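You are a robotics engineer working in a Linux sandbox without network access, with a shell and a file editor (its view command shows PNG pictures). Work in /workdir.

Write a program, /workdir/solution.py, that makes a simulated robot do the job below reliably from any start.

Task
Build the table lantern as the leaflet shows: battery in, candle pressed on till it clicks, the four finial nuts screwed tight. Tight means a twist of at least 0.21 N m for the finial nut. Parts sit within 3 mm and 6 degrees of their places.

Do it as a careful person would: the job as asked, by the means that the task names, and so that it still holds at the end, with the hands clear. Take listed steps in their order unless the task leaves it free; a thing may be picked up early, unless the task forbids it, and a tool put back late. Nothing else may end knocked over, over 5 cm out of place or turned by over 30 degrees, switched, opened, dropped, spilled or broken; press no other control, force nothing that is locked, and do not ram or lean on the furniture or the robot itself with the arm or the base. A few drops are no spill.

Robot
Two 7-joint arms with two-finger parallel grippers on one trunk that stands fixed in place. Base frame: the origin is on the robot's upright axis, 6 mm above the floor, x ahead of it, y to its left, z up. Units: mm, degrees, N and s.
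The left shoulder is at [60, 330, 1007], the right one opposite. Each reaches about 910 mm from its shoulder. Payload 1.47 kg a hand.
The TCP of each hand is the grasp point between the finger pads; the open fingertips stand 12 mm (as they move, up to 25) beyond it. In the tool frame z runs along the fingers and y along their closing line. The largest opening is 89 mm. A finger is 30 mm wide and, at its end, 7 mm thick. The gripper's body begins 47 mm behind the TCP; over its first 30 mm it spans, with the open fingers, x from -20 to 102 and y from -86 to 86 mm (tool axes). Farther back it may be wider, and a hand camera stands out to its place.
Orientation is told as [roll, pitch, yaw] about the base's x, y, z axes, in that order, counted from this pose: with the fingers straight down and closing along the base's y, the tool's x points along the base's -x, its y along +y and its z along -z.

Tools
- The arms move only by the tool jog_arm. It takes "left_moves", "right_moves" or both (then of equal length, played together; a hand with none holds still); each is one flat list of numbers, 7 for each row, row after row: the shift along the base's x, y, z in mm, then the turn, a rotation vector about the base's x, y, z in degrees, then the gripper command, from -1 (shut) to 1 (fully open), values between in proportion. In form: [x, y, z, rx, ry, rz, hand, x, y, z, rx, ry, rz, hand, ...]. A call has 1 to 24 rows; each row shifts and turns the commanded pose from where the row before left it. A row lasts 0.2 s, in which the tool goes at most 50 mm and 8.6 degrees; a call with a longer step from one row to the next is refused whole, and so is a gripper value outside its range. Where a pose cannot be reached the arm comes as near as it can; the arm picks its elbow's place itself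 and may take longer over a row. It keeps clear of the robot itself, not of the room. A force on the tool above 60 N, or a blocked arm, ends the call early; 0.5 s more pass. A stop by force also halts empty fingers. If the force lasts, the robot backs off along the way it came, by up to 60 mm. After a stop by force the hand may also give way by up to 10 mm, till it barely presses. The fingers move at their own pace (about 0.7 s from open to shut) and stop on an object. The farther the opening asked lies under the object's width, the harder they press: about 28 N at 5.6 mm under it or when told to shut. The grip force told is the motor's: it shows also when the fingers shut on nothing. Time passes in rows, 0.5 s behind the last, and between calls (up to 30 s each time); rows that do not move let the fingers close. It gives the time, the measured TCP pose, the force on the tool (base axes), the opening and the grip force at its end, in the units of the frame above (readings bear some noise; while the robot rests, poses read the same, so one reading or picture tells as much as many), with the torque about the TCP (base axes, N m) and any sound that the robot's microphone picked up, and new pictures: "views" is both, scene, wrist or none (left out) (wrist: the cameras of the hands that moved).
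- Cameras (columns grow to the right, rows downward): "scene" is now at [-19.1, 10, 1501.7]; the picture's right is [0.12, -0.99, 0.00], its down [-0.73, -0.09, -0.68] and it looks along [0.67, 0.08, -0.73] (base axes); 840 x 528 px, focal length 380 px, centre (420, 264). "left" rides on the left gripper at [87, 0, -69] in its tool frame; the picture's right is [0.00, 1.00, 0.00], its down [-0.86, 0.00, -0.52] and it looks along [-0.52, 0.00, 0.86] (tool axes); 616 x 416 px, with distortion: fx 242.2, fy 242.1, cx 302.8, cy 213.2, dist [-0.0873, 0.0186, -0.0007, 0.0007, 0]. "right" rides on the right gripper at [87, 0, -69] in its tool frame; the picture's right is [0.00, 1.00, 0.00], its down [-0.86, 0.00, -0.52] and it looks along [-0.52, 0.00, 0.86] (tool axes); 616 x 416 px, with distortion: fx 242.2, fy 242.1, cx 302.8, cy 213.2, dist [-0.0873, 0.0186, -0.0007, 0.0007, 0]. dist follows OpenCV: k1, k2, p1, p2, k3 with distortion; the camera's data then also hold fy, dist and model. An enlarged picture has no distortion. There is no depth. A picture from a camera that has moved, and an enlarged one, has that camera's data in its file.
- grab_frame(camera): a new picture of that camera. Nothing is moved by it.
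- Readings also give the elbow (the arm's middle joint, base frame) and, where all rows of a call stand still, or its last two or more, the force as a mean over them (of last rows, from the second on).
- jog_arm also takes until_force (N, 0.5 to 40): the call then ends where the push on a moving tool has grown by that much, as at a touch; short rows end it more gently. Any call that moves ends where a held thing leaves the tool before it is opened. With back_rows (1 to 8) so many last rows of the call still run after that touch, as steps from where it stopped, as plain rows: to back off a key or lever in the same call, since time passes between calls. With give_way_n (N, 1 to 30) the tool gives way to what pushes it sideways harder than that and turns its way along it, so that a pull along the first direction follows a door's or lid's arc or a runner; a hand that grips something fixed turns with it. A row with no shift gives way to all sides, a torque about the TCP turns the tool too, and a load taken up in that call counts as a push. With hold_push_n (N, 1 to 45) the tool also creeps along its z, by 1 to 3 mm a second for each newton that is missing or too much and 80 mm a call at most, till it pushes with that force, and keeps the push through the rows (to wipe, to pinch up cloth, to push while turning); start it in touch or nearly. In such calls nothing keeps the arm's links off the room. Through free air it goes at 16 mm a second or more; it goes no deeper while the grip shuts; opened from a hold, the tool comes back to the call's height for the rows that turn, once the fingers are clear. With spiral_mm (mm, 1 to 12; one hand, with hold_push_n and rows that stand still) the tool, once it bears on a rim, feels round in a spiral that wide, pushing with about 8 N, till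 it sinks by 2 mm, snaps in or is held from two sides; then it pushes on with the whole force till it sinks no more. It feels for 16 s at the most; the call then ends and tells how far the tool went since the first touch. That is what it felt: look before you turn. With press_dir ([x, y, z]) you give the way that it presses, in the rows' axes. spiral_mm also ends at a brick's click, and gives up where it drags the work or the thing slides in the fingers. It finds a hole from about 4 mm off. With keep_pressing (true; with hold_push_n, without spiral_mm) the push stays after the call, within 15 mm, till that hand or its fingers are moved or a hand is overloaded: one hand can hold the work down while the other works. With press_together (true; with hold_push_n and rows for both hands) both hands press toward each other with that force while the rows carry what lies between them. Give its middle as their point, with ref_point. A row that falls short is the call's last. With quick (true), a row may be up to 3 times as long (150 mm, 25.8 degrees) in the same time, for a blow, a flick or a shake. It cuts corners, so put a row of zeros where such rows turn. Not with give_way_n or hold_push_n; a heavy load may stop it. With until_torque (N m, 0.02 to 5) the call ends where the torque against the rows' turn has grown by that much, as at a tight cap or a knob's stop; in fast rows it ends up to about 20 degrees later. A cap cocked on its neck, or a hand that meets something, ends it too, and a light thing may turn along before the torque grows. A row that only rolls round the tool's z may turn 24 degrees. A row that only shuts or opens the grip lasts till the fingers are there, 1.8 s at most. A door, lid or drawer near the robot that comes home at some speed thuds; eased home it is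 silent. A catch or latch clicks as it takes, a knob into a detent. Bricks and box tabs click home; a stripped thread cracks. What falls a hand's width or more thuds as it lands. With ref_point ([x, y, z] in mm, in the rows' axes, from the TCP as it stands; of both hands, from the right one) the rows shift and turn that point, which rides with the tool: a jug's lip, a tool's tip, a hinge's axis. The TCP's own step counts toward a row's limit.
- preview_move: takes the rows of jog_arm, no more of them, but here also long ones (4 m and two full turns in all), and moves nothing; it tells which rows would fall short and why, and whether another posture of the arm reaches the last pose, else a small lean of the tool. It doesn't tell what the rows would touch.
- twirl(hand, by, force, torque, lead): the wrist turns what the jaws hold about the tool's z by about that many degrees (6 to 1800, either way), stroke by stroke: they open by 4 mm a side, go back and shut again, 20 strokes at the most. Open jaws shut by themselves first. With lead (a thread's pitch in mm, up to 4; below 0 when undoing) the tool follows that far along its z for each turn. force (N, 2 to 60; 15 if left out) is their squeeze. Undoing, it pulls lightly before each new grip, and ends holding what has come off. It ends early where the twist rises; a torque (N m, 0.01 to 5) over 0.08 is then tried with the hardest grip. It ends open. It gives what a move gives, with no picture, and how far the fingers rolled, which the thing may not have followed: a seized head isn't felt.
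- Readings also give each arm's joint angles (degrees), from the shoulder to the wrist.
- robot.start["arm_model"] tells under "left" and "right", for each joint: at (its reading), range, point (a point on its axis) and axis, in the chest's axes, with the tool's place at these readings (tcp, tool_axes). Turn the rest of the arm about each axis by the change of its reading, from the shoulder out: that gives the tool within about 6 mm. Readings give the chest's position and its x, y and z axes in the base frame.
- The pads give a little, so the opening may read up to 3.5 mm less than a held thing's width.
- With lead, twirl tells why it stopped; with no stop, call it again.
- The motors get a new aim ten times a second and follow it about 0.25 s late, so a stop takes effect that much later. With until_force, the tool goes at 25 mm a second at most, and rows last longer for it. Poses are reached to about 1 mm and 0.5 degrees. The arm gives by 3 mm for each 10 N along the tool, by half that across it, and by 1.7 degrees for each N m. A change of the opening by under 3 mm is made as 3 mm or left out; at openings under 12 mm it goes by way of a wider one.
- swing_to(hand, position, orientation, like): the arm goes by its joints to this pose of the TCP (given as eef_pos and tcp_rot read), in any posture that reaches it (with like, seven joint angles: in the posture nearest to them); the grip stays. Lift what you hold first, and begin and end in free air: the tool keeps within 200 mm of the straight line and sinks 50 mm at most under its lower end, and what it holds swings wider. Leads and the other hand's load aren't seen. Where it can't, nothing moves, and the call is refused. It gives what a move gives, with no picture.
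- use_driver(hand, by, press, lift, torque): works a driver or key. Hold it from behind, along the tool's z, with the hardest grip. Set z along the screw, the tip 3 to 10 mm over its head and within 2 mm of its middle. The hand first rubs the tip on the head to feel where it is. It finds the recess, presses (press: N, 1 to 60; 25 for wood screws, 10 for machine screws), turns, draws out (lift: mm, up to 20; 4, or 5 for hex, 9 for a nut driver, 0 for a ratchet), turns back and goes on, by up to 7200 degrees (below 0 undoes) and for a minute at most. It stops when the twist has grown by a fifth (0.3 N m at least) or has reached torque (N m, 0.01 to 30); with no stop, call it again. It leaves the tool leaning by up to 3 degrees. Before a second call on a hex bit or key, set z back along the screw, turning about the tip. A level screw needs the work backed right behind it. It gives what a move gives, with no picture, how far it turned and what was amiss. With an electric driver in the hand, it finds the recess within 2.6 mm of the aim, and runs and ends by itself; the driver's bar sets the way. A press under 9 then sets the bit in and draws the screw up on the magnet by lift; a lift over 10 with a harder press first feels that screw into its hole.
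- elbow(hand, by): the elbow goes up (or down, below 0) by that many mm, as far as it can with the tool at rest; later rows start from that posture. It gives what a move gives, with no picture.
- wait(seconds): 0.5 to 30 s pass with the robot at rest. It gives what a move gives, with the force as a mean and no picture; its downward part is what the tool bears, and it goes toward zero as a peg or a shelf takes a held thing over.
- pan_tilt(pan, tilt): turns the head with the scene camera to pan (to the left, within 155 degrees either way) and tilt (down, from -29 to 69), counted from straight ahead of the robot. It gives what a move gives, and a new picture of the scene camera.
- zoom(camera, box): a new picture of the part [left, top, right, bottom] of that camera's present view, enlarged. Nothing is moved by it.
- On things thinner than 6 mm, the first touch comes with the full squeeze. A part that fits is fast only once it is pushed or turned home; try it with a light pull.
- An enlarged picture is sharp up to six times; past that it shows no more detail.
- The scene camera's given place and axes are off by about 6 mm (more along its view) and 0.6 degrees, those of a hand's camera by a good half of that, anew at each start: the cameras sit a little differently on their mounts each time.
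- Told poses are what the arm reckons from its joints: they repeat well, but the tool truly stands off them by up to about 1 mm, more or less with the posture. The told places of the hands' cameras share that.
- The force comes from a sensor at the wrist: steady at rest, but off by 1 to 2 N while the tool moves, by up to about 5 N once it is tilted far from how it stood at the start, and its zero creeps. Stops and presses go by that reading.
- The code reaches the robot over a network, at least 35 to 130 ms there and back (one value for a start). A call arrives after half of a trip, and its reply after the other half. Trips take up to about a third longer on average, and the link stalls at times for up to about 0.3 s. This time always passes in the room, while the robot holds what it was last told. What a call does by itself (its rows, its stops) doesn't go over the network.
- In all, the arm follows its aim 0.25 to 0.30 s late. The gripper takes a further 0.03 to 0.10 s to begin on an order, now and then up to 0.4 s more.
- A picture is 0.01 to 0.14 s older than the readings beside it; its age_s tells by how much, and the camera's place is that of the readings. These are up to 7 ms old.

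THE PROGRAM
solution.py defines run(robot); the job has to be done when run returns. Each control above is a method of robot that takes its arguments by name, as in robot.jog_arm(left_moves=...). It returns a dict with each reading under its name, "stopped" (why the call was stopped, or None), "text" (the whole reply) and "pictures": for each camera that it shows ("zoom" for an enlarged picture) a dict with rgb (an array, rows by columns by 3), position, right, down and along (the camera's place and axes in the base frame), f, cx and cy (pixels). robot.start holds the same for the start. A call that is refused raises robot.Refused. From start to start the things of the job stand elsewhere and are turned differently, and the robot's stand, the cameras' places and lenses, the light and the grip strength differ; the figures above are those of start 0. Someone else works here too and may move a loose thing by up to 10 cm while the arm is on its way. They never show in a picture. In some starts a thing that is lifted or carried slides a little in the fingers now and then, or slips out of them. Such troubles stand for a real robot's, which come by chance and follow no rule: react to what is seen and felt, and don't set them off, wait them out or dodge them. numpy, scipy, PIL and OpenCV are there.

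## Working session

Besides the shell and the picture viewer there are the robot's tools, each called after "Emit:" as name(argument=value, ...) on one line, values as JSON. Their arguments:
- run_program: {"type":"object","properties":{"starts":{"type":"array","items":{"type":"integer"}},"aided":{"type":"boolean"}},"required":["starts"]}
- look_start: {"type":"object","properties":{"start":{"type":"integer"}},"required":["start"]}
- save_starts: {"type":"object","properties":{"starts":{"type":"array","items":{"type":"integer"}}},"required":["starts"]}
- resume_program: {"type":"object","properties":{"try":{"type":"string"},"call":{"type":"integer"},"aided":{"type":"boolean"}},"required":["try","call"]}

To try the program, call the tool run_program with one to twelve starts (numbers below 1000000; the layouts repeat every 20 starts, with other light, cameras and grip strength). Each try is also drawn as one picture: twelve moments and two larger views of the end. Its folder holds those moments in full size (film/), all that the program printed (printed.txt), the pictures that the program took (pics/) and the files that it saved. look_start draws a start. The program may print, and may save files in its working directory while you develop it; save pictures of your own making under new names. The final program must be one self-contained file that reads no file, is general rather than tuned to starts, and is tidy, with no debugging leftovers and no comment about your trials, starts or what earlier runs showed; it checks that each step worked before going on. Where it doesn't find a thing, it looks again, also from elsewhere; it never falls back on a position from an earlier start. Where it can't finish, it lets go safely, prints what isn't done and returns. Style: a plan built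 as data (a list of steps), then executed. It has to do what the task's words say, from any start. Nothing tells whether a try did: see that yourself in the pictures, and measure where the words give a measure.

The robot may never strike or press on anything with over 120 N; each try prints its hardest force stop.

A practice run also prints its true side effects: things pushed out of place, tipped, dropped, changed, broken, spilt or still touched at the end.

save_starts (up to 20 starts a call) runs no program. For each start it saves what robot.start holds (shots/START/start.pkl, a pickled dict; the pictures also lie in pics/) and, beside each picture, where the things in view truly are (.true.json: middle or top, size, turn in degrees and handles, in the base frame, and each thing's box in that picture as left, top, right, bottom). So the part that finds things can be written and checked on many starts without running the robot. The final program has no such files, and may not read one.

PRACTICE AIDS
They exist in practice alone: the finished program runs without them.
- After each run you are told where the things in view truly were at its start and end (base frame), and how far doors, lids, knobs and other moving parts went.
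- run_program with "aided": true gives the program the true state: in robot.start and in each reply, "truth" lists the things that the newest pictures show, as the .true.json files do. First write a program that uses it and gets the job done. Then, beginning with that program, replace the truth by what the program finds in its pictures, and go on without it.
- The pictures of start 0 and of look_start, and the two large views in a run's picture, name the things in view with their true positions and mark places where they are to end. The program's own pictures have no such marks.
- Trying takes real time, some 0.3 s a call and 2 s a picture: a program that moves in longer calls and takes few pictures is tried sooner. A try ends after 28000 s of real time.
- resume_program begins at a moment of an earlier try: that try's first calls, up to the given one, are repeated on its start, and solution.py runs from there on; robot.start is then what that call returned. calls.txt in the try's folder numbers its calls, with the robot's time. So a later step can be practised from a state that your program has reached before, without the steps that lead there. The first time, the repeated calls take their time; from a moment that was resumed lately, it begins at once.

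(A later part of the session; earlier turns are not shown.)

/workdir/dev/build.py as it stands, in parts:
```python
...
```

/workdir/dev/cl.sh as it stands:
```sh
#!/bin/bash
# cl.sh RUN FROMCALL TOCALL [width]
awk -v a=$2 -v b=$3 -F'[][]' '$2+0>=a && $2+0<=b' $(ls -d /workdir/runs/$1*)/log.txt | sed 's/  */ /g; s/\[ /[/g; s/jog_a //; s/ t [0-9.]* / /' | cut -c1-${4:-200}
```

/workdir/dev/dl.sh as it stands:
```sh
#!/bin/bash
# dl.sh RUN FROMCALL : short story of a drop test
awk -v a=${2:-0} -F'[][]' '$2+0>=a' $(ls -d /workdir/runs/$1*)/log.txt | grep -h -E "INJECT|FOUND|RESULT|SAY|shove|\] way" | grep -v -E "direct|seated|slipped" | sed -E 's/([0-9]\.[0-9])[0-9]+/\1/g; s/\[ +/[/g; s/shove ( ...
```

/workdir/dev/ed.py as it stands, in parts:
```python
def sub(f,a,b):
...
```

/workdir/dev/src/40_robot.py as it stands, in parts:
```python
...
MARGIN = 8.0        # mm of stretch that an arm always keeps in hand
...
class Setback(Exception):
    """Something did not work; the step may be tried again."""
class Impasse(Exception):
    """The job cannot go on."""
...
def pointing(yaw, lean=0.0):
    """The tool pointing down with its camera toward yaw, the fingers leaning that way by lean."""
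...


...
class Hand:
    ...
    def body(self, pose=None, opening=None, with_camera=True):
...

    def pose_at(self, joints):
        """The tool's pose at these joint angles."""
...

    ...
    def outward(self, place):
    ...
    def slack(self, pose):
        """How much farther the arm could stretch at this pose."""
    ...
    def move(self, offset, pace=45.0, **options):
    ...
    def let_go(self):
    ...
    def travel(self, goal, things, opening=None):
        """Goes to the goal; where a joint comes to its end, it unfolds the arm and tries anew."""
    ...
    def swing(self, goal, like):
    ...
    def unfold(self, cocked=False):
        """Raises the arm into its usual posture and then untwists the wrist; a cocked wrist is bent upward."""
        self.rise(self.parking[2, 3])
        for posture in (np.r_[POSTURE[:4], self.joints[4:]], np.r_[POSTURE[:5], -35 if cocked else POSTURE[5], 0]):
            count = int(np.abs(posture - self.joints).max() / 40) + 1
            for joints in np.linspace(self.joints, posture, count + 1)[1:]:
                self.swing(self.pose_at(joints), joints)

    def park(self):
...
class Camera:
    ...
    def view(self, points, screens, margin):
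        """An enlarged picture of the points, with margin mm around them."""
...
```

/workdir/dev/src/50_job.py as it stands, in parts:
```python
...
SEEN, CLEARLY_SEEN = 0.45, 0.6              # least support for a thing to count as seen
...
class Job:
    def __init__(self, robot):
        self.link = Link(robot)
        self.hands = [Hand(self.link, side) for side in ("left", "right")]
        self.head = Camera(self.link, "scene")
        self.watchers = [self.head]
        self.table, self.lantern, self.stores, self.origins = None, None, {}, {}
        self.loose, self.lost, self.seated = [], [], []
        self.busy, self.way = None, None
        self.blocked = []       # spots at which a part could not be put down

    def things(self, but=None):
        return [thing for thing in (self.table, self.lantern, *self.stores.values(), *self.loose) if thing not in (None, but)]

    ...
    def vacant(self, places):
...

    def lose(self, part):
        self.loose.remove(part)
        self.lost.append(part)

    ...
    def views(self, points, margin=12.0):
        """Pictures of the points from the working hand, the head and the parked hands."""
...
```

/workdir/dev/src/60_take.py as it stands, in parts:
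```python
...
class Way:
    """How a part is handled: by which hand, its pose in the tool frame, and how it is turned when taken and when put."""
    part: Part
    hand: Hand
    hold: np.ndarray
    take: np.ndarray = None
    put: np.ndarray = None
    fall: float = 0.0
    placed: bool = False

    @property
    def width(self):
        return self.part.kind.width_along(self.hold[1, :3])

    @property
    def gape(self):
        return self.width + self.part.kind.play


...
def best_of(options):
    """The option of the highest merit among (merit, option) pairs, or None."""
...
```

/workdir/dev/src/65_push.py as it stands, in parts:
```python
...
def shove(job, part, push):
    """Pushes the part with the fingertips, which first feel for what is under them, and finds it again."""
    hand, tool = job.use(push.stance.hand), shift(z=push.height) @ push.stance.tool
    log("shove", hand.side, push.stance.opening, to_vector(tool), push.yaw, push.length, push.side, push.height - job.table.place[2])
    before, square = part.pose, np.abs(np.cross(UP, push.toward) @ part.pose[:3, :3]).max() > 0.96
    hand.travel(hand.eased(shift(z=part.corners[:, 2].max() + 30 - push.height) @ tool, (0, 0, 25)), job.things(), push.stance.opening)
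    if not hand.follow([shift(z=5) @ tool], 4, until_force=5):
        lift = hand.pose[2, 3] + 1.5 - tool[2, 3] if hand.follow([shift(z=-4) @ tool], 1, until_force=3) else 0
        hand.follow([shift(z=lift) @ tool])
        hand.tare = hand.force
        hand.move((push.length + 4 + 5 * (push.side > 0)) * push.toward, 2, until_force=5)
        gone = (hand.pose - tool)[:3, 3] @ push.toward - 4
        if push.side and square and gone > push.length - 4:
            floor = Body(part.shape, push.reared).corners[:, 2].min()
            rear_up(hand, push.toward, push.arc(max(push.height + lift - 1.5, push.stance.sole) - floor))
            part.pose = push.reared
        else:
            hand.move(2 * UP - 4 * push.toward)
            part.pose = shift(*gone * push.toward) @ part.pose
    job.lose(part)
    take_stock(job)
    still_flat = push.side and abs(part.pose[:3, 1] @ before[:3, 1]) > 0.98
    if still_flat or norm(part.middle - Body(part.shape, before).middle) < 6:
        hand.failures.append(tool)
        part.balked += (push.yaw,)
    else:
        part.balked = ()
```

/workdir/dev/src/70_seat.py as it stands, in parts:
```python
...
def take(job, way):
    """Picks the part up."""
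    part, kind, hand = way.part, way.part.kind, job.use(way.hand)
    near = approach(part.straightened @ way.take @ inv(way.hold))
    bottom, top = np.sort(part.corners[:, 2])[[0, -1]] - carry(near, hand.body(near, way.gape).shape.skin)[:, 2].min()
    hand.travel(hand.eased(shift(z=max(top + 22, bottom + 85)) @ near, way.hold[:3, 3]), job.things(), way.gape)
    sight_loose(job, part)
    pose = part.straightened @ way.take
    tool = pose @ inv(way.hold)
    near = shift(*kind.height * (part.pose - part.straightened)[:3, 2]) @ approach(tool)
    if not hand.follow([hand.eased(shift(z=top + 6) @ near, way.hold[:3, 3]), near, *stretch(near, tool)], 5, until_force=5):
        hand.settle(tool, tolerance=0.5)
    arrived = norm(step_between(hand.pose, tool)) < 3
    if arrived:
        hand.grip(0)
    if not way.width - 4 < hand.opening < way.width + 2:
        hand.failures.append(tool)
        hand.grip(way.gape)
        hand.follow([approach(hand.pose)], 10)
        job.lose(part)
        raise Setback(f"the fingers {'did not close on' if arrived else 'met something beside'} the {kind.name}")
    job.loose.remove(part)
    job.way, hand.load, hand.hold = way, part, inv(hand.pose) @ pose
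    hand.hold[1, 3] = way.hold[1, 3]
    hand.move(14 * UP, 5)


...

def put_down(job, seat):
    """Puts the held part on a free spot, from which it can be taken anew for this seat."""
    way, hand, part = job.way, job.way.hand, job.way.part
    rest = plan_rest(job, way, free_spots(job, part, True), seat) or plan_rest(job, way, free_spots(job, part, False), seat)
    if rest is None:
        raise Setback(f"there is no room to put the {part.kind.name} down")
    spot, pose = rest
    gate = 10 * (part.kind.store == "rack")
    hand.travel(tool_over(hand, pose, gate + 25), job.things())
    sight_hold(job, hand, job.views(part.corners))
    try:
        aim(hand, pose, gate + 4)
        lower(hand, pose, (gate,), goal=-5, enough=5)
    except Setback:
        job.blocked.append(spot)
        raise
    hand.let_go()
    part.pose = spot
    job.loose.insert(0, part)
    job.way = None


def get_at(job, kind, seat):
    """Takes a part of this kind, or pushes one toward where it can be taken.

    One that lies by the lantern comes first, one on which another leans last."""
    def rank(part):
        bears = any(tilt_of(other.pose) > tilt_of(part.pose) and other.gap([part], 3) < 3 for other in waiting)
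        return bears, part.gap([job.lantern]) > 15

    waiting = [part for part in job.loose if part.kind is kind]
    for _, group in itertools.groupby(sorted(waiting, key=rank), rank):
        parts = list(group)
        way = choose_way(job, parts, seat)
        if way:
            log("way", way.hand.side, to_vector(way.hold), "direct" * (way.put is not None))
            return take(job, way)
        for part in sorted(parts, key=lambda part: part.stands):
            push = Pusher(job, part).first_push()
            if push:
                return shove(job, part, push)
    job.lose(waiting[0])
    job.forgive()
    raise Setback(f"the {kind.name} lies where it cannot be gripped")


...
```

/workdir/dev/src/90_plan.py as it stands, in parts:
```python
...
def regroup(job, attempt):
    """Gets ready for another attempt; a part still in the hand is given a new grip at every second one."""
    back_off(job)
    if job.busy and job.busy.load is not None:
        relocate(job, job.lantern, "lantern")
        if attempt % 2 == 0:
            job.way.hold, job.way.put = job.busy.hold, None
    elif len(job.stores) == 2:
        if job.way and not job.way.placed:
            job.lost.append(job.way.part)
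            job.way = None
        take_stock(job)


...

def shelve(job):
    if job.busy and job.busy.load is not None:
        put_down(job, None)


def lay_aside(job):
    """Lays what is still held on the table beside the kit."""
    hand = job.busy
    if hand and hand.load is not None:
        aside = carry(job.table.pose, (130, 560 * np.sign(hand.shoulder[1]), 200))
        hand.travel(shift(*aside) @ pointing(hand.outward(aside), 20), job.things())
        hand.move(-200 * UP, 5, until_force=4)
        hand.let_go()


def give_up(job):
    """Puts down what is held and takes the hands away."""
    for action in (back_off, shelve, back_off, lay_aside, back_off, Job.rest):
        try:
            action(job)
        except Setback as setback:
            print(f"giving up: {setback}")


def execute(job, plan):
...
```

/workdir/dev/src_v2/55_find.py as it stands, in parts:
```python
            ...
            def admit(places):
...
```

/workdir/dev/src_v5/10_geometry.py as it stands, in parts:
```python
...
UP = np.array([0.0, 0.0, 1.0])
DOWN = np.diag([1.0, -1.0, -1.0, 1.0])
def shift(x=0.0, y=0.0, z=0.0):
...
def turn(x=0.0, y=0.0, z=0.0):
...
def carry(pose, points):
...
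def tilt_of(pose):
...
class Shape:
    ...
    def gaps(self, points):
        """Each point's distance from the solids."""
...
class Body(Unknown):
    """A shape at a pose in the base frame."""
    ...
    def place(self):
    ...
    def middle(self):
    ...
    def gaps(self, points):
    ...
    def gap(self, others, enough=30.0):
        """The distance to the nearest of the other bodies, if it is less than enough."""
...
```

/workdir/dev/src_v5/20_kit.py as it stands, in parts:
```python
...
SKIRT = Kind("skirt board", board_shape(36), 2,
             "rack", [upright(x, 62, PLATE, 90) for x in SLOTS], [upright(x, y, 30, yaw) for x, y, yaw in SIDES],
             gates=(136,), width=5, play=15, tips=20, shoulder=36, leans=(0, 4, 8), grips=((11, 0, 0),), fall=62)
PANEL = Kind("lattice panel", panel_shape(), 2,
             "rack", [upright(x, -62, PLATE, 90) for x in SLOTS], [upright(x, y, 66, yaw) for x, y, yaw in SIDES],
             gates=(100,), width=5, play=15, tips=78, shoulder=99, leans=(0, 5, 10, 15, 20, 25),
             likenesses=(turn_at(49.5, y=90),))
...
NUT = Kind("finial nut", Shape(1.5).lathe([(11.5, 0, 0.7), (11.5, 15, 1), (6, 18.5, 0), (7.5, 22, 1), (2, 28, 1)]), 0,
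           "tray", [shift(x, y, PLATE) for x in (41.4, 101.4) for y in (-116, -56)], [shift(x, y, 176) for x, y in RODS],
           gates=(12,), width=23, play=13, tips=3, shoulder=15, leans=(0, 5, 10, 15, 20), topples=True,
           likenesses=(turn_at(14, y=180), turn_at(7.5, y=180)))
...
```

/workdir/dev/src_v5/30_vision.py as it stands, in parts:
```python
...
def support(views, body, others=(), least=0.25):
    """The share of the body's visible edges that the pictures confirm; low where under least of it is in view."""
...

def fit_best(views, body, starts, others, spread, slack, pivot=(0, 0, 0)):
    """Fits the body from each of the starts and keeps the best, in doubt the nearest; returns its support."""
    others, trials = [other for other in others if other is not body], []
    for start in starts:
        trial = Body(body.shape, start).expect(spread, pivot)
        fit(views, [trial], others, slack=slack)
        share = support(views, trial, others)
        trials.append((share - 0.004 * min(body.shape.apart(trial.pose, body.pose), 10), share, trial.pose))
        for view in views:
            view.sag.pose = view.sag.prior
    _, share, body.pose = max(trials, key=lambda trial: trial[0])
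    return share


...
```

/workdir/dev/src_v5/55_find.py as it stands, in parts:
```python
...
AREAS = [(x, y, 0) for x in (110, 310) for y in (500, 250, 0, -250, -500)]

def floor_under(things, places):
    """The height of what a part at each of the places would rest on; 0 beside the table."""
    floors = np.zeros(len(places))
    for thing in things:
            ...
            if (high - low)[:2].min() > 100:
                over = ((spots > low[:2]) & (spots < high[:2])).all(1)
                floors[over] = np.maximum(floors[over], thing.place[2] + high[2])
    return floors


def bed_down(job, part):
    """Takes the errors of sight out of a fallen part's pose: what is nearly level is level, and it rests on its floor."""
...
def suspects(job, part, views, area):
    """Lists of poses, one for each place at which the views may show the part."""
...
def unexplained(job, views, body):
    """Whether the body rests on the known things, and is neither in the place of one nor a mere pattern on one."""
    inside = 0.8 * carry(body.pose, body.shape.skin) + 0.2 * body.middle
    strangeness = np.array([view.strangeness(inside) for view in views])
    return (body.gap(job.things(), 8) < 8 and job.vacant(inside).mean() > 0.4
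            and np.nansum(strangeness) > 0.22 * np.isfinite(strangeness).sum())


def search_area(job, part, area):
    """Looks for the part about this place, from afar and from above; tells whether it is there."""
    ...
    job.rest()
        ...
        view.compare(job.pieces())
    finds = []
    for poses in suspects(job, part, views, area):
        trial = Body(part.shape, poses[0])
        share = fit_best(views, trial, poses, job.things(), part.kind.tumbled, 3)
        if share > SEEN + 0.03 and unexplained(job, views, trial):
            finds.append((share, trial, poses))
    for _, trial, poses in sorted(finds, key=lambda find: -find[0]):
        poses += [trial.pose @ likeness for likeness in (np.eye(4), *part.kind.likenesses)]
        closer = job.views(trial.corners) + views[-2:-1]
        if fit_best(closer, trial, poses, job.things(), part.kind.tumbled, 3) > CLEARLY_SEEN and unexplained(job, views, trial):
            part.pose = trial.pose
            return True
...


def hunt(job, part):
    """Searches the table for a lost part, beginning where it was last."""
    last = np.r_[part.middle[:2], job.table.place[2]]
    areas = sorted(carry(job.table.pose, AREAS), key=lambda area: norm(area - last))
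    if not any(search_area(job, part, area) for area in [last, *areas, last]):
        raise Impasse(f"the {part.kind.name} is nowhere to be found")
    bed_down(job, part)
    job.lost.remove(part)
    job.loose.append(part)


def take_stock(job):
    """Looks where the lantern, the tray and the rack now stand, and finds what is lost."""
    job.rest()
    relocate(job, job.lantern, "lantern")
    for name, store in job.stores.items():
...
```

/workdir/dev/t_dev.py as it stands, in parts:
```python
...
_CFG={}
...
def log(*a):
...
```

View /tmp/m.png

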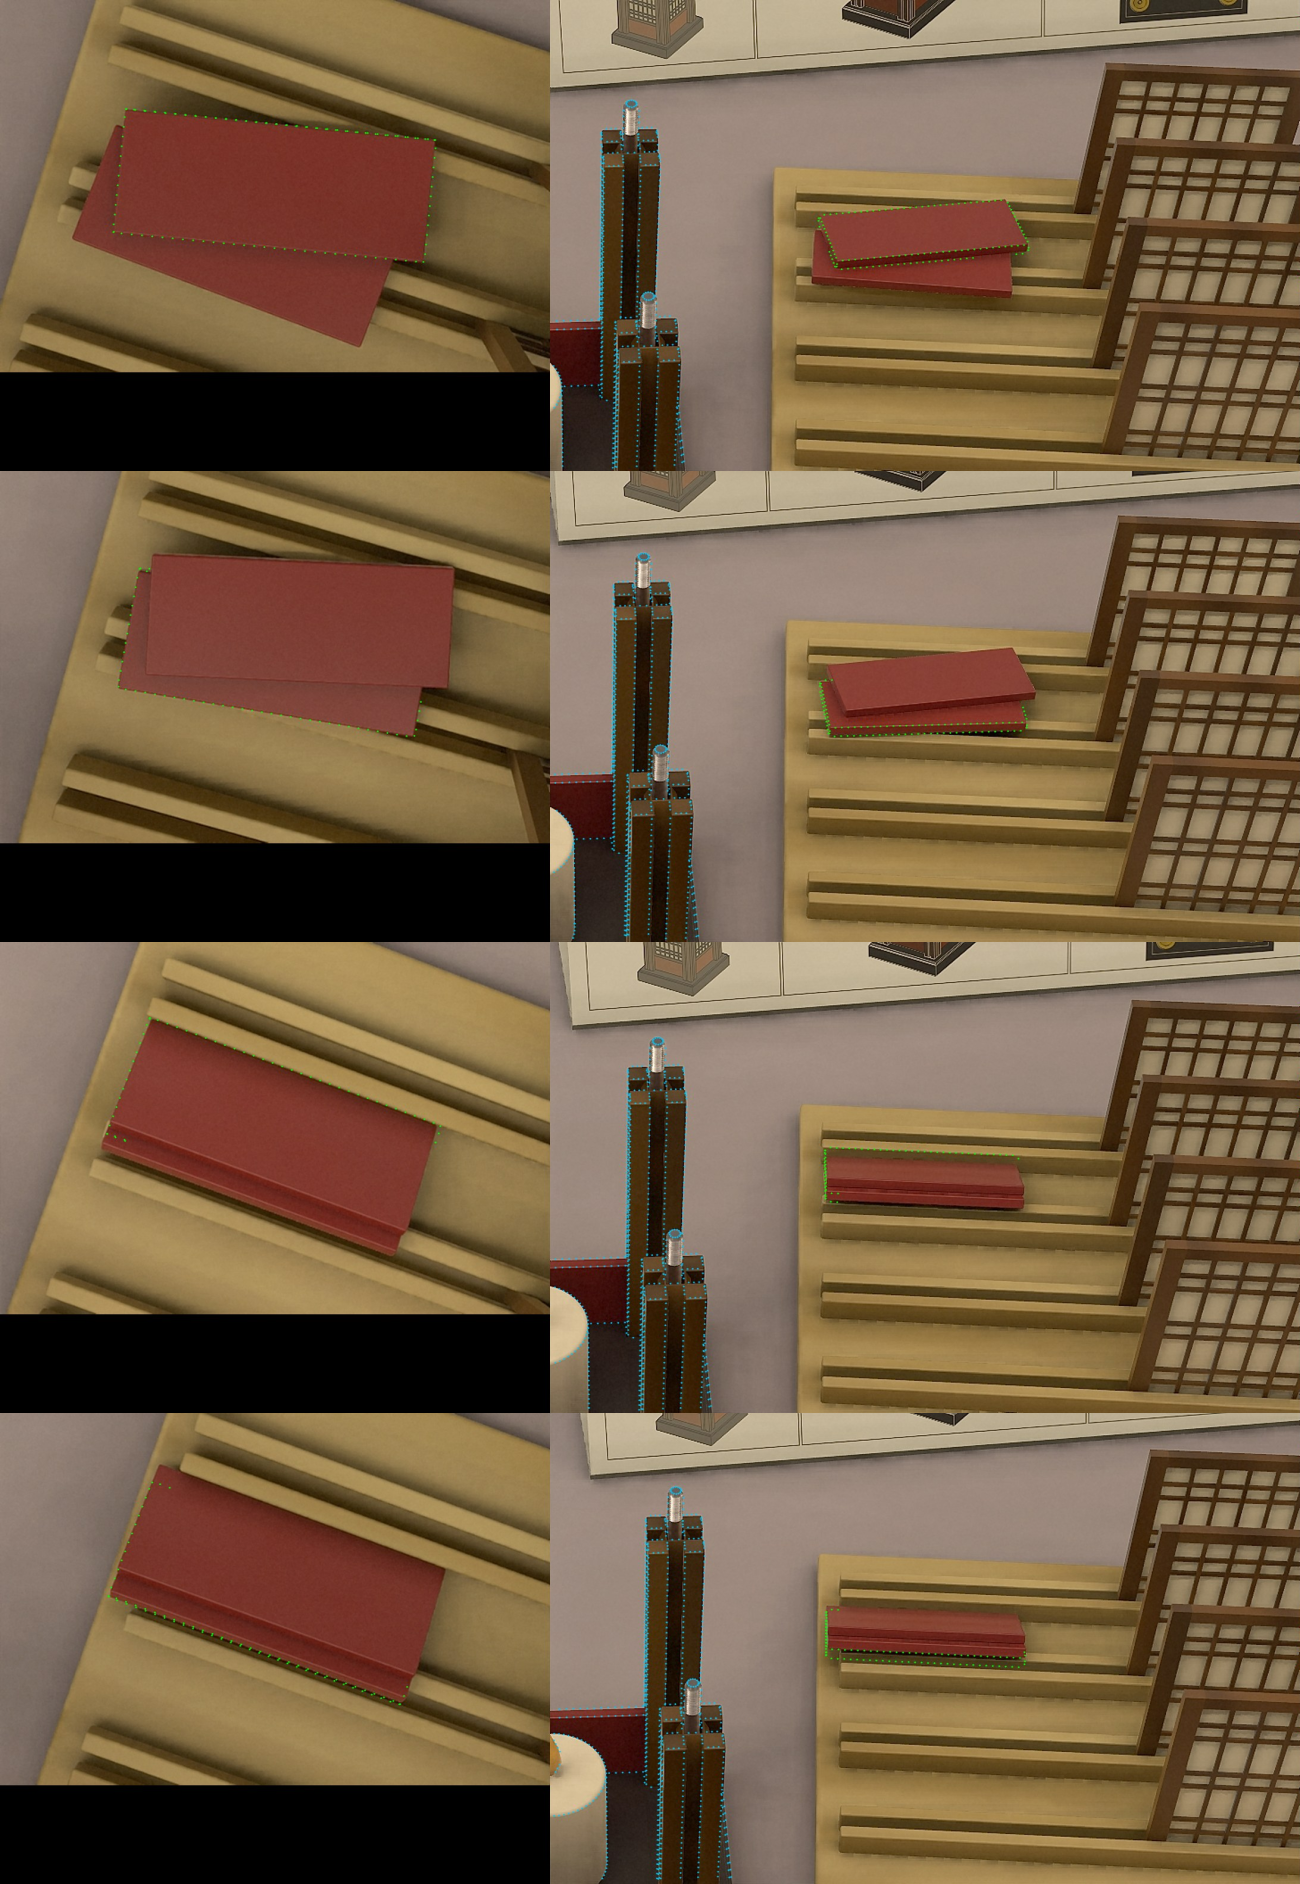

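```bash
cd /workdir/dev; cp -r src src_v6; cat src/00_head.py; cat ed.py; cat t_dev.py
```

```text
"""Builds the table lantern of the leaflet.

Every part is found by fitting its shape to the edges in the cameras' pictures. The job is a list of
steps (PLAN); each step is checked by sight and touch before the next one begins.
"""
import copy
import heapq
import itertools
from dataclasses import dataclass
from functools import cached_property, lru_cache

import cv2
import numpy as np
from numpy.linalg import inv, norm
from scipy.linalg import block_diag
from scipy.ndimage import gaussian_filter, map_coordinates
from scipy.spatial import cKDTree
from scipy.spatial.transform import Rotation

CORNERS = [(1, 1), (1, -1), (-1, -1), (-1, 1)]


def sub(f,a,b):
    import glob; f=glob.glob('/workdir/dev/src/'+f+'*')[0] if f[0].isdigit() else f
    s=open(f).read(); assert s.count(a)==1,(f,a,s.count(a)); open(f,'w').write(s.replace(a,b))
# ======== development wrapper (not part of the final program)
import builtins as _bi, pickle as _pk, time as _time, sys as _sys, os as _os, io as _io, traceback as _tb
np.set_printoptions(precision=2,suppress=True,linewidth=200)
_CFG={}
_N=[0]; _LOG=[None]; _JOB=[None]; _PICS=[True]
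def log(*a):
    _bi.print("[%d]"%_N[0],*a,file=_LOG[0] or _sys.stdout,flush=True)
_DROP=[None]; _carrying=[False]; _cross=Hand.cross
def _cross2(s,*a,**k):
    _carrying[0]=True
    try: return _cross(s,*a,**k)
    finally: _carrying[0]=False
Hand.cross=_cross2
def _truth(job,part):
    key={'battery':'battery','candle':'candle','post':'post','skirt board':'skirt','lattice panel':'lattice','top frame':'frame','finial nut':'nut','roof':'roof'}[part.kind.name]
    T=[t for t in job.link.reading.get('truth') or [] if key in t['name']]
    if T: t=min(T,key=lambda t:norm(t['centre']-part.middle)); return 'TRUTH miss %s yaw %s tilt %s'%((part.middle-t['centre']).round(1),t.get('yaw'),t.get('tilt'))
    return ''
class _Rec:
    def __init__(s,robot):
        s.r=robot; s.start=robot.start; s.Refused=robot.Refused; s.f=open('rec.pkl','wb'); s.dump('start',{},robot.start)
    def dump(s,name,kw,r):
        r=dict(r)
        if 'pictures' in r:
            r['pictures']={k:{**v,'rgb':cv2.imencode('.png',np.asarray(v['rgb']),[cv2.IMWRITE_PNG_COMPRESSION,1])[1]} for k,v in r['pictures'].items()}
        _pk.dump((name,kw,r),s.f); s.f.flush()
    def __getattr__(s,name):
        def call(**kw):
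            if name=='jog_arm' and _DROP[0] is not None and _JOB[0].busy and _JOB[0].busy.load is not None and _carrying[0]:
                key=_JOB[0].busy.side+'_moves'; m=np.reshape(kw[key],(-1,7)).copy(); k=int(_DROP[0]*len(m)); _DROP[0]=None
                log('INJECT drop at row',k,'of',len(m)); m=m[:k+3]; m[k:,6]=2*(_JOB[0].busy.opening+8)/OPEN-1
                call(**{key:m.ravel().tolist()}); return call(**{key:[0,0,0,0,0,0,-1]})
            _N[0]+=1
            try: r=getattr(s.r,name)(**kw)
            except s.Refused as e:
                s.dump(name,kw,{'refused':str(e)}); log('REFUSED',name,e); raise
            s.dump(name,kw,r); _note(name,kw,r); return r
        return call
def _note(name,kw,r):
    if name in ('zoom','grab_frame','pan_tilt','wait','preview_move'): return
    side=kw.get('hand') or ('left' if 'left_moves' in kw else 'right' if 'right_moves' in kw else (_JOB[0].busy.side if _JOB[0] and _JOB[0].busy else 'left'))
    extra=[l for l in r.get('text','').split('\n') if not l.startswith(('t:','left_','right_','chest','head','left joints','right joints'))and l.strip()]
    m=np.reshape(kw.get(side+'_moves',np.zeros(7)),(-1,7))
    log('  .',name[:5],side[0],len(m),m[:,:3].sum(0).round(1),{k:v for k,v in kw.items() if 'moves' not in k and k not in('hand','like','position','orientation')} or '','t',r['t'],r[side+'_eef_pos'],r[side+'_tcp_rot'],'F',r[side+'_contact_force'],'w',r[side+'_grip_width'],' | '.join(extra).replace("stopped in row","STOP").replace("the force on the tool changed by as much as was asked; the commanded pose now lies","")[:600])
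def _overlay(view,bodies,others):
    im=cv2.resize((255*(view.rgb/255.)**0.7).astype(np.uint8),None,fx=1.5,fy=1.5,interpolation=cv2.INTER_CUBIC)
    for b,c in zip(bodies,itertools.cycle([(0,255,0),(0,200,255),(255,0,255)])):
        for u,v in view.pixels(carry(b.pose,view.visible(b,[*bodies,*others])[:,:3])):
            cv2.circle(im,(int(round(((u+.5)*1.5-.5)*16)),int(round(((v+.5)*1.5-.5)*16))),14,c,-1,cv2.LINE_AA,4)
    return im
def _dump(tag,views,bodies,others):
    if not _PICS[0]: return
    ims=[_overlay(v,bodies,others) for v in views[:3]]; h=max(i.shape[0] for i in ims)
    cv2.imwrite('dbg_%04d_%s.jpg'%(_N[0],tag),np.concatenate([np.pad(i,((0,h-len(i)),(0,0),(0,0))) for i in ims],1)[...,::-1],[cv2.IMWRITE_JPEG_QUALITY,88])
def _name(b): return b.kind.name.split()[-1] if hasattr(b,'kind') else 'lantern' if _JOB[0] and b is _JOB[0].lantern else 'body'
_depth=[0]; _track=track; _fit=fit; _perform=perform
def track(views,body,others,*a,**k):
    _depth[0]+=1; before=body.pose
    try: s=_track(views,body,others,*a,**k)
    finally: _depth[0]-=1
    log('track',_name(body),a[:2],'sup %.2f'%s,np.array([support([v],body,others,0) for v in views[:4]]),to_vector(body.pose),'moved',to_vector(inv(before)@body.pose)); _dump('track',views,[body],others); return s
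_fit_best=fit_best
def fit_best(views,body,starts,others,*a,**k):
    _depth[0]+=1; before=body.pose
    try: s=_fit_best(views,body,starts,others,*a,**k)
    finally: _depth[0]-=1
    if _depth[0]==0:
        log('best',_name(body),len(starts),'sup %.2f'%s,np.array([support([v],body,others,0) for v in views[:4]]),'moved',to_vector(inv(before)@body.pose)); _dump('best',views,[body,_JOB[0].lantern],others)
    return s
def fit(views,bodies,others=(),**k):
    before=[b.pose for b in bodies]; _fit(views,bodies,others,**k)
    if _depth[0]==0:
        for b,p in zip(bodies,before): log('fit',_name(b),'sup',np.array([support([v],b,[*bodies,*others],0) for v in views[:4]]),to_vector(b.pose),'moved',to_vector(inv(p)@b.pose))
        for c in k.get('cameras',()): log('   mount',c.name,to_vector(c.mount.pose))
        if len(bodies)>1 or k.get('cameras'): _dump('fit',views,bodies,others)
class _P(_pk.Pickler):
    def persistent_id(s,o):
        if isinstance(o,Link): return 'link'
        if isinstance(o,Kind): return 'kind:'+o.name
        if isinstance(o,type) and globals().get(o.__name__) is o and o.__module__==Job.__module__: return 'class:'+o.__name__
class _U(_pk.Unpickler):
    def persistent_load(s,i):
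        return s.link if i=='link' else [k for k in KINDS if k.name==i[5:]][0] if i.startswith('kind:') else globals()[i[6:]]
def perform(job,step):
    i=PLAN.index(step) if step in PLAN else -1
    with open('state_%02d.pkl'%i,'wb') as f: _P(f).dump((_N[0],job))
    log('STEP',i,step.name,'t',job.link.reading['t'],'cpu %.0f'%_time.process_time(),'real %.0f'%(_time.time()-_T0),'MB',__import__('resource').getrusage(0).ru_maxrss//1024)
    return _perform(job,step)
def print(*a):
    log("SAY",*a)
    if not _CFG.get("drops"): _sys.stdout.write(" ".join(map(str,a))[:150]+"\n")
def _mend(job):
    if not hasattr(job,'seated'):
        job.stores['tray'].shape=TRAY; job.seated=[(k,seat) for k in KINDS for seat in k.seats[:len(k.seats)-sum(p.kind is k for p in job.loose)]]
    for p in job.loose+job.lost: p.shape=p.kind.shape
    if not hasattr(job,'blocked'):
        job.blocked=[]
        for h in job.hands: h.model=_pk.load(open('/workdir/dev/arm_model.pkl','rb'))[h.side]
    if not hasattr(job,'origins'): job.origins={n:s.place for n,s in job.stores.items()}
def _restore(robot,path):
    u=_U(open(path,'rb')); u.link=Link(robot); _N[0],job=u.load(); _mend(job); return job
def _main(robot,cfg):
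    global _T0
    _T0=_time.time(); first=0
    if cfg.get('state'): job=_restore(robot,cfg['state']); first=cfg.get('first') or int(cfg['state'][-6:-4])
    else: job=Job(robot)
    _JOB[0]=job
    if cfg.get('pre'): cfg['pre'](job)
    execute(job,[s for i,s in enumerate(PLAN) if first<=i<cfg.get('until',99) and i not in cfg.get('skip',())])
    if cfg.get('post'): cfg['post'](job)
    log('END t',job.link.reading['t'],'cpu %.0f'%_time.process_time(),'real %.0f'%(_time.time()-_T0))
def run(robot):
    cv2.setNumThreads(1); _LOG[0]=open('log.txt','w'); _pk.dump({k:v for k,v in _CFG.items() if not callable(v)},open('cfg.pkl','wb'))
    try: _main(_Rec(robot),_CFG)
    except Exception: log(_tb.format_exc()); _sys.stdout.write(_tb.format_exc()[-200:])
```

```bash
cd /workdir/dev; cat > /tmp/e1.py <<'EOF'
from ed import sub
sub('00',"import itertools\n","import itertools\nfrom contextlib import suppress\n")
sub('00',"cached_property, lru_cache","cached_property, lru_cache, partial")
sub('30','''def fit_best(views, body, starts, others, spread, slack, pivot=(0, 0, 0)):
    """Fits the body from each of the starts and keeps the best, in doubt the nearest; returns its support."""''',
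'''def fit_best(views, body, starts, others, spread, slack, pivot=(0, 0, 0), admit=lambda body: True):
    """Fits the body from each of the starts and keeps the best that is admitted, in doubt the nearest; returns its support."""''')
sub('30',"        share = support(views, trial, others)\n","        share = support(views, trial, others) if admit(trial) else 0\n")
sub('40','''                self.swing(self.pose_at(joints), joints)
''','''                with suppress(Setback):
                    self.swing(self.pose_at(joints), joints)
''')
sub('55','''def floor_under(things, places):
    """The height of what a part at each of the places would rest on; 0 beside the table."""''','''def floor_under(things, places, inset=0):
    """The height of what a part at each of the places would rest on, leaving out rims of this width; 0 beside the table."""''')
sub('55',"over = ((spots > low[:2]) & (spots < high[:2])).all(1)","over = ((spots > low[:2] + inset) & (spots < high[:2] - inset)).all(1)")
sub('55','''    """Whether the body rests on the known things, and is neither in the place of one nor a mere pattern on one."""
    inside = 0.8 * carry(body.pose, body.shape.skin) + 0.2 * body.middle
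    strangeness = np.array([view.strangeness(inside) for view in views])
    return (body.gap(job.things(), 8) < 8 and job.vacant(inside).mean() > 0.4
            and np.nansum(strangeness) > 0.22 * np.isfinite(strangeness).sum())
''','''    """Whether the body rests on the known things, and is not sunk into one, in the place of one or a mere pattern on one."""
    skin = carry(body.pose, body.shape.skin)
    inside = 0.8 * skin + 0.2 * body.middle
    strangeness = np.array([view.strangeness(inside) for view in views])
    return (np.nansum(strangeness) > 0.22 * np.isfinite(strangeness).sum() and job.vacant(inside).mean() > 0.4
            and (floor_under(job.things(), skin, 4) - skin[:, 2]).max() < 7 and body.gap(job.things(), 8) < 8)
''')
sub('55','''    finds = []
    for poses in suspects(job, part, views, area):
        trial = Body(part.shape, poses[0])
        share = fit_best(views, trial, poses, job.things(), part.kind.tumbled, 3)
        if share > SEEN + 0.03 and unexplained(job, views, trial):
''','''    match = partial(fit_best, others=job.things(), spread=part.kind.tumbled, slack=3, admit=partial(unexplained, job, views))
    finds = []
    for poses in suspects(job, part, views, area):
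        trial = Body(part.shape, poses[0])
        share = match(views, trial, poses)
        if share > SEEN + 0.03:
''')
sub('55','''        closer = job.views(trial.corners) + views[-2:-1]
        if fit_best(closer, trial, poses, job.things(), part.kind.tumbled, 3) > CLEARLY_SEEN and unexplained(job, views, trial):
''','''        if match(job.views(trial.corners) + views[-2:-1], trial, poses) > CLEARLY_SEEN:
''')
sub('55','''    """Searches the table for a lost part, beginning where it was last."""
    last = np.r_[part.middle[:2], job.table.place[2]]
    areas = sorted(carry(job.table.pose, AREAS), key=lambda area: norm(area - last))
    if not any(search_area(job, part, area) for area in [last, *areas, last]):
        raise Impasse(f"the {part.kind.name} is nowhere to be found")
    bed_down(job, part)
    job.lost.remove(part)
    job.loose.append(part)
''','''    """Searches the table for a lost part, beginning where it was last.

    Others of its kind may hide it; it is then missing till they are gone."""
    last = np.r_[part.middle[:2], job.table.place[2]]
    areas = sorted(carry(job.table.pose, AREAS), key=lambda area: norm(area - last))
    if any(search_area(job, part, area) for area in [last, *areas, last]):
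        bed_down(job, part)
        job.loose.append(part)
    elif job.waiting(part.kind):
        job.missing.append(part)
    else:
        raise Impasse(f"the {part.kind.name} is nowhere to be found")
    job.lost.remove(part)
''')
sub('50',"self.loose, self.lost, self.seated = [], [], []","self.loose, self.lost, self.missing, self.seated = [], [], [], []")
sub('50','''    def lose(self, part):
''','''    def waiting(self, kind):
        return [part for part in self.loose if part.kind is kind]

    def lose(self, part):
''')
sub('65','''    job.lose(part)
    take_stock(job)
''','''    job.lose(part)
    for other in [other for other in job.loose if not other.stands and other.gap([part, Body(part.shape, before)], 4) < 4]:
        job.lose(other)
    take_stock(job)
''')
sub('65','''which first feel for what is under them, and finds it again."""''','''which first feel for what is under them; then finds it again, and what lay against it."""''')
sub('70','''    One that lies by the lantern comes first, one on which another leans last."""
    def rank(part):
        bears = any(tilt_of(other.pose) > tilt_of(part.pose) and other.gap([part], 3) < 3 for other in waiting)
        return bears, part.gap([job.lantern]) > 15

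    waiting = [part for part in job.loose if part.kind is kind]
''','''    One that lies by the lantern comes first, one on which another leans or lies last."""
    def layer(part):
        return min(tilt_of(part.pose), 40), part.middle[2]

    def rank(part):
        bears = any(layer(other) > layer(part) and other.gap([part], 3) < 3 for other in waiting)
        return bears, part.gap([job.lantern]) > 15

    waiting = job.waiting(kind)
    if not waiting:
        job.lost, job.missing = job.lost + job.missing, []
        return take_stock(job)
''')
sub('70','''def put_down(job, seat):
    """Puts the held part on a free spot, from which it can be taken anew for this seat."""
''','''def lay_aside(job):
    """Lays the held part on a roomy spot of the table, however it comes to rest there."""
    hand, part = job.busy, job.busy.load
    spots = carry(job.table.pose, [(x, y, 20) for x in (90, 130, 170) for y in range(-600, 601, 40)])
    spots = [spot for spot in spots if hand.slack(shift(*spot) @ DOWN) > 3 * MARGIN]
    rooms = np.min([thing.gaps(spots) for thing in job.things(job.table)], axis=0)
    spot = best_of((min(room, 110) - abs(spot[1] - hand.shoulder[1]) / 20, spot) for room, spot in zip(rooms, spots))
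    if spot is None:
        raise Setback(f"there is no room to put the {part.kind.name} down")
    hand.travel(shift(*spot + 160 * UP) @ pointing(hand.outward(spot)), job.things())
    hand.move(-180 * UP, 5, until_force=4)
    hand.let_go()
    job.lost.append(part)
    job.way = None


def put_down(job, seat):
    """Puts the held part on a free spot, from which it can be taken anew for this seat."""
''')
sub('70','''    if rest is None:
        raise Setback(f"there is no room to put the {part.kind.name} down")
''','''    if rest is None or len(job.blocked) > 1:
        job.blocked = []
        lay_aside(job)
        raise Setback(f"the {part.kind.name} could not be put down neatly")
''')
sub('90','''def lay_aside(job):
    """Lays what is still held on the table beside the kit."""
    hand = job.busy
    if hand and hand.load is not None:
        aside = carry(job.table.pose, (130, 560 * np.sign(hand.shoulder[1]), 200))
        hand.travel(shift(*aside) @ pointing(hand.outward(aside), 20), job.things())
        hand.move(-200 * UP, 5, until_force=4)
        hand.let_go()


''','')
sub('90','''def shelve(job):
    if job.busy and job.busy.load is not None:
        put_down(job, None)


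''','')
sub('90','''    for action in (back_off, shelve, back_off, lay_aside, back_off, Job.rest):
        try:
            action(job)
''','''    for action in (back_off, put_down, back_off, lay_aside, back_off, Job.rest):
        try:
            if job.holding or action not in (put_down, lay_aside):
                action(job)
''')
sub('90',"    if job.busy and job.busy.load is not None:\n","    if job.holding:\n")
sub('70',"def put_down(job, seat):","def put_down(job, seat=None):")
sub('50','''    def things(self, but=None):
''','''    @property
    def holding(self):
        return self.busy is not None and self.busy.load is not None

    def things(self, but=None):
''')
sub('t_dev.py',"    if not hasattr(job,'origins')","    if not hasattr(job,'missing'): job.missing=[]\n    if not hasattr(job,'origins')")
sub('t_dev.py',"def fit_best(views,body,starts,others,*a,**k):","def fit_best(views,body,starts,others,*a,**k):")
EOF
python3 /tmp/e1.py 2>&1 || (PYTHONPATH=. python3 /tmp/e1.py); export OMP_NUM_THREADS=1; (timeout 500 python3 replay.py 064_start23 18 2>&1 | grep -E "best body (16|13) sup 0\.[6-9]|SAY|DIVERG|Trace|Error|way" | cut -c1-170)
```

```text
Traceback (most recent call last):
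  File "/tmp/e1.py", line 1, in <module>
    from ed import sub
ModuleNotFoundError: No module named 'ed'
[1787] way left [  0.    -0.    27.92 180.     0.     0.  ] direct
[1801] SAY finial nut 1 tight: the finial nut has slipped out of the fingers
[1829] best body 13 sup 0.84 [0.71 0.73 0.   0.81] moved [ -2.58  -3.43  22.34 -78.04 133.84  10.37]
[1829] best body 13 sup 0.83 [0.71 0.72 0.   0.81] moved [-1.8   0.75  1.94  0.16  0.69 -0.  ]
[1829] best body 13 sup 0.83 [0.71 0.72 0.   0.81] moved [  2.3    0.43  10.81 -60.62  82.52  81.56]
[1833] best body 16 sup 0.85 [0.86 0.63 0.   0.81] moved [ 0.08  0.05  0.04 -0.09 -0.31 -0.  ]
[1833] way left [  0.    -0.    27.92 180.     0.     0.  ] direct
[1846] SAY finial nut 1 tight: the fingers did not close on the finial nut
[1874] best body 13 sup 0.82 [0.86 0.79 0.   0.81] moved [  3.64   1.16   0.77  -4.15 -14.84   0.  ]
[1874] best body 13 sup 0.82 [0.86 0.79 0.   0.81] moved [0.9  1.55 1.37 0.02 0.3  0.  ]
[1874] best body 13 sup 0.82 [0.86 0.79 0.   0.82] moved [   0.45  -10.15   11.41  -28.82 -110.77 -110.48]
[1878] best body 16 sup 0.85 [0.87 0.87 0.   0.81] moved [ 0.05 -0.17 -0.15 -0.12  0.21 -0.  ]
[1878] way left [  0.    -0.    27.92 180.     0.     0.  ] direct
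[1890] SAY finial nut 1 tight: the finial nut has slipped out of the fingers
[1918] best body 13 sup 0.74 [0.   0.67 0.74 0.73] moved [  0.04  -0.24   2.64  15.18  15.07 138.43]
[1918] best body 13 sup 0.74 [0.   0.66 0.73 0.74] moved [  9.69   1.47  11.46  28.75 -85.24 -18.64]
[1918] best body 13 sup 0.74 [0.   0.67 0.73 0.73] moved [  10.49    0.     10.29  111.33  -34.37 -105.59]
[1922] best body 16 sup 0.73 [0.65 0.   0.81 0.72] moved [ 1.01  0.11  0.47 -0.57 -0.79  0.11]
[1922] way left [  0.    -0.    27.92 180.     0.     0.  ] direct
[1996] SAY The lantern is built.
```

```bash
cd /workdir/dev; nproc; ./cl.sh 064_start25 768 786 120 | cut -c1-120; D=$(ls -d /workdir/runs/064_start25*); cat > c.py <<EOF
def _pre(job):
    job.busy=None
    for p in job.waiting(SKIRT):
        p.pose=shift(731,-141,758)@turn(z=98)@turn(x=60); job.lose(p)
    take_stock(job)
def _post(job):
    get_at(job,NUT,NUT.seats[0]); job.blocked=[np.eye(4)]*2; job.way.put=None
    try: put_down(job,NUT.seats[0])
    except Setback as e: log('SAY',e)
    regroup(job,1); log('SAY nut at',job.loose[-1].middle,tilt_of(job.loose[-1].pose))
    get_at(job,PANEL,PANEL.seats[0]); give_up(job)
_CFG.update(state='$D/state_11.pkl',first=11,until=13,pre=_pre,post=_post)
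EOF
python3 build.py t_dev.py c.py
```

```text
2
[768] . r 1 [0.6 -4. 2. ] [728.9, -193.7, 794.1] [35.0, -0.2, -172.1] F [-0.2, 0.2, -0.3] w 0.0 
[769] . r 24 [-318.7 -236.4 302.9] [409.3, -431.5, 1097.6] [-0.3, -33.0, 70.1] F [-0.6, 1.0, -0.4] w 0.0 
[770] . swing r 1 [0. 0. 0.] [410.0, -429.8, 1096.6] [-0.2, -33.2, 70.1] F [-0.6, 0.1, -0.8] w 0.0 
[771] . r 1 [0. 0. 0.] [409.9, -430.0, 1096.8] [-0.2, -33.2, 70.1] F [-0.6, -0.1, -0.8] w 88.9 
[775] track lantern (12, 6) sup 0.74 [0.74 0.61 0.76] [584.48 29.86 745.28 0. 0. 2.16] moved [0.03 0.06 0.09 0. 0. 0.02]
[779] track body (12, 6) sup 0.79 [0.71 0.81 0.64] [646.08 377.55 745.35 0. -0. 8.05] moved [0.09 0.03 0.15 0. -0. -0.03
[783] track body (12, 6) sup 0.60 [0.46 0.5 0.6 ] [682.03 -214.43 745.52 0. -0. -4. ] moved [0.3 -0.85 0.32 0. -0. 0.07]
built 2610 lines
```

Emit:
resume_program(try="064_start25", call=771)

```text
start 25: the program ran to its end; ended at 4076 s after 1445 calls; force stops 0; side effects: none; picture: runs/065_start25/film.png
truly, at the start (base frame, mm): lantern base middle [789.0, 111.0, 840.0], turned -82.0 degrees; lantern battery middle [758.0, 409.0, 766.0], turned -82.0 degrees; grooved post middle [611.0, 343.0, 826.0], turned -82.0 degrees; skirt board middle [611.0, -146.0, 774.0], turned -94.0 degrees; lattice panel middle [602.0, -270.0, 805.0], turned -94.0 degrees; grooved post middle [620.0, 279.0, 826.0], turned -82.0 degrees; skirt board middle [661.0, -150.0, 774.0], turned -94.0 degrees; lattice panel middle [652.0, -274.0, 805.0], turned -94.0 degrees; grooved post middle [547.0, 334.0, 826.0], turned -82.0 degrees; skirt board middle [711.0, -154.0, 774.0], turned -94.0 degrees; lattice panel middle [702.0, -277.0, 805.0], turned -94.0 degrees; grooved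 post middle [556.0, 269.0, 826.0], turned -82.0 degrees; skirt board middle [761.0, -157.0, 774.0], turned -94.0 degrees; lattice panel middle [752.0, -281.0, 805.0], turned -94.0 degrees; top frame middle [576.0, 447.0, 769.0], turned -82.0 degrees; lantern roof middle [722.0, 492.0, 778.0], turned -82.0 degrees
truly, at the end (base frame, mm): lantern base middle [584.0, 30.0, 840.0], turned -88.0 degrees; lantern battery middle [584.0, 30.0, 787.0], turned -88.0 degrees; grooved post middle [530.0, 80.0, 842.0], turned -87.0 degrees; skirt board middle [636.0, 32.0, 794.0], turned -88.0 degrees; lattice panel middle [615.0, -265.0, 806.0], turned -98.0 degrees; grooved post middle [534.0, -24.0, 842.0], turned -89.0 degrees; skirt board middle [583.0, 81.0, 794.0], turned -178.0 degrees; lattice panel middle [664.0, -271.0, 805.0], turned -98.0 degrees; grooved post middle [634.0, 84.0, 842.0], turned -88.0 degrees; skirt board middle [533.0, 28.0, 794.0], turned 92.0 degrees; lattice panel middle [714.0, -278.0, 805.0], turned -98.0 degrees; grooved post middle [638.0, -20.0, 842.0], turned -90.0 degrees; skirt board middle [585.0, -22.0, 794.0], turned 3.0 degrees; lattice panel middle [763.0, -284.0, 805.0], turned -98.0 degrees; top frame middle [576.0, 447.0, 769.0], turned -82.0 degrees; lantern roof middle [722.0, 492.0, 778.0], turned -82.0 degrees
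skirt board 3: the fingers met something beside the skirt board
skirt board 3: the fingers met something beside the skirt board
skirt board 3: the fingers met something beside the skirt board
skirt board 3: the skirt board does not go in
skirt board 3: the skirt board could not be put down neatly
The lantern is built.
```

```bash
cd /workdir/dev; ./dl.sh 065_start25; ./cl.sh 065_start25 0 9999 200 | tail -12 | cut -c1-200
```

```text
[770] shove r44 227.1 15 0.0 19.1
[813] shove r0 98.0 15 0.0 17.5
[860] shove r0 98.0 30 0.0 21.4
[940] shove r0 98.0 15 0.0 21.4
[983] shove r0 265.9 30 0.0 13.3
[1025] shove r0 265.9 15 0.0 13.4
[1067] shove r44 -4.0 0 36.0 21.4
[1122] way right [-13.3 -18. 22.7 -0. -127.2 -127.2] 
[1131] SAY 3: the fingers met something beside the 
[1167] shove r0 8.0 15 0.0 23.6
[1210] way right [37.0 -18. 24.0 -90. 0. 0. ] 
[1219] SAY 3: the fingers met something beside the 
[1256] shove r0 8.0 15 0.0 24.0
[1298] way right [-37.0 -18. 24.0 -90. 0. 0. ] 
[1307] SAY 3: the fingers met something beside the 
[1343] way right [26.3 -18. 33.9 -89.4 -11.7 -11.7] 
[1371] way right [23.6 0. 59.2 0. 165. 0. ] 
[1412] SAY 3: the does not go in
[1420] SAY 3: the could not be put down neatly
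[1523] shove r44 -4.4 0 36.0 21.3
[1580] shove r0 -4.9 0 36.0 21.2
[1640] shove r44 227.2 15 0.0 11.4
[1682] shove r0 263.1 15 0.0 15.3
[1724] shove r0 98.0 15 0.0 19.0
[1805] shove r0 -6.8 0 36.0 21.4
[1900] SAY The lantern is built.
[1919] SAY the finial nut could not be put down neatly
[1951] SAY nut at [524.5 620.4 759.2 ] 2.3e-05
[1985] . r 12 [0. 0. -13.8] {'until_force': 3.5} [614.9, -267.9, 860.1] [0.2, 10.0, -97.7] F [-0.8, 0.8, -1.2] w 4.8 STOP 12 (right hand): on the row's line, as far along as the tool got
[1985] lower -5 [-0.34 -0.1 -0.25 -0.22 0.07 0.34] [-0.1 0.4 0.5]
[1986] . r 1 [0. 0. 0.] [614.9, -267.9, 860.1] [0.1, 10.0, -97.7] F [-0.5, 0.9, -1.7] w 20.0 
[1987] . r 1 [0. 0. 0.] [614.9, -267.9, 860.1] [0.2, 10.0, -97.7] F [-0.4, 1.0, -1.9] w 31.9 
[1988] . r 7 [0. 0. 138.2] [614.8, -267.5, 998.3] [0.2, 10.0, -97.6] F [-0.5, 0.6, -1.6] w 31.9 
[1989] . r 1 [0. 0. 0.] [614.8, -267.7, 998.1] [0.1, 10.0, -97.7] F [-0.5, 0.7, -1.7] w 44.0 
[1990] . r 1 [0. 0. 5.] [615.0, -267.6, 1002.8] [0.1, 10.0, -97.6] F [-1.0, 0.7, -2.3] w 44.0 
[1991] . r 24 [-189. -150. 87.] [425.3, -416.0, 1089.3] [-9.0, -30.1, 87.8] F [-0.5, 0.8, -1.8] w 44.0 
[1992] . r 2 [-15.8 -12.5 7.2] [409.4, -428.8, 1096.7] [0.3, -33.0, 69.6] F [-1.1, 0.9, -1.8] w 44.0 
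[1993] . swing r 1 [0. 0. 0.] [410.9, -429.9, 1097.3] [0.3, -33.0, 69.8] F [-1.0, 0.5, -1.6] w 44.0 
[1994] . r 1 [0. 0. 0.] [410.0, -429.9, 1097.0] [0.0, -33.1, 69.9] F [-0.8, 0.5, -2.0] w 88.9 
[1994] END cpu 1162 real 3019
```

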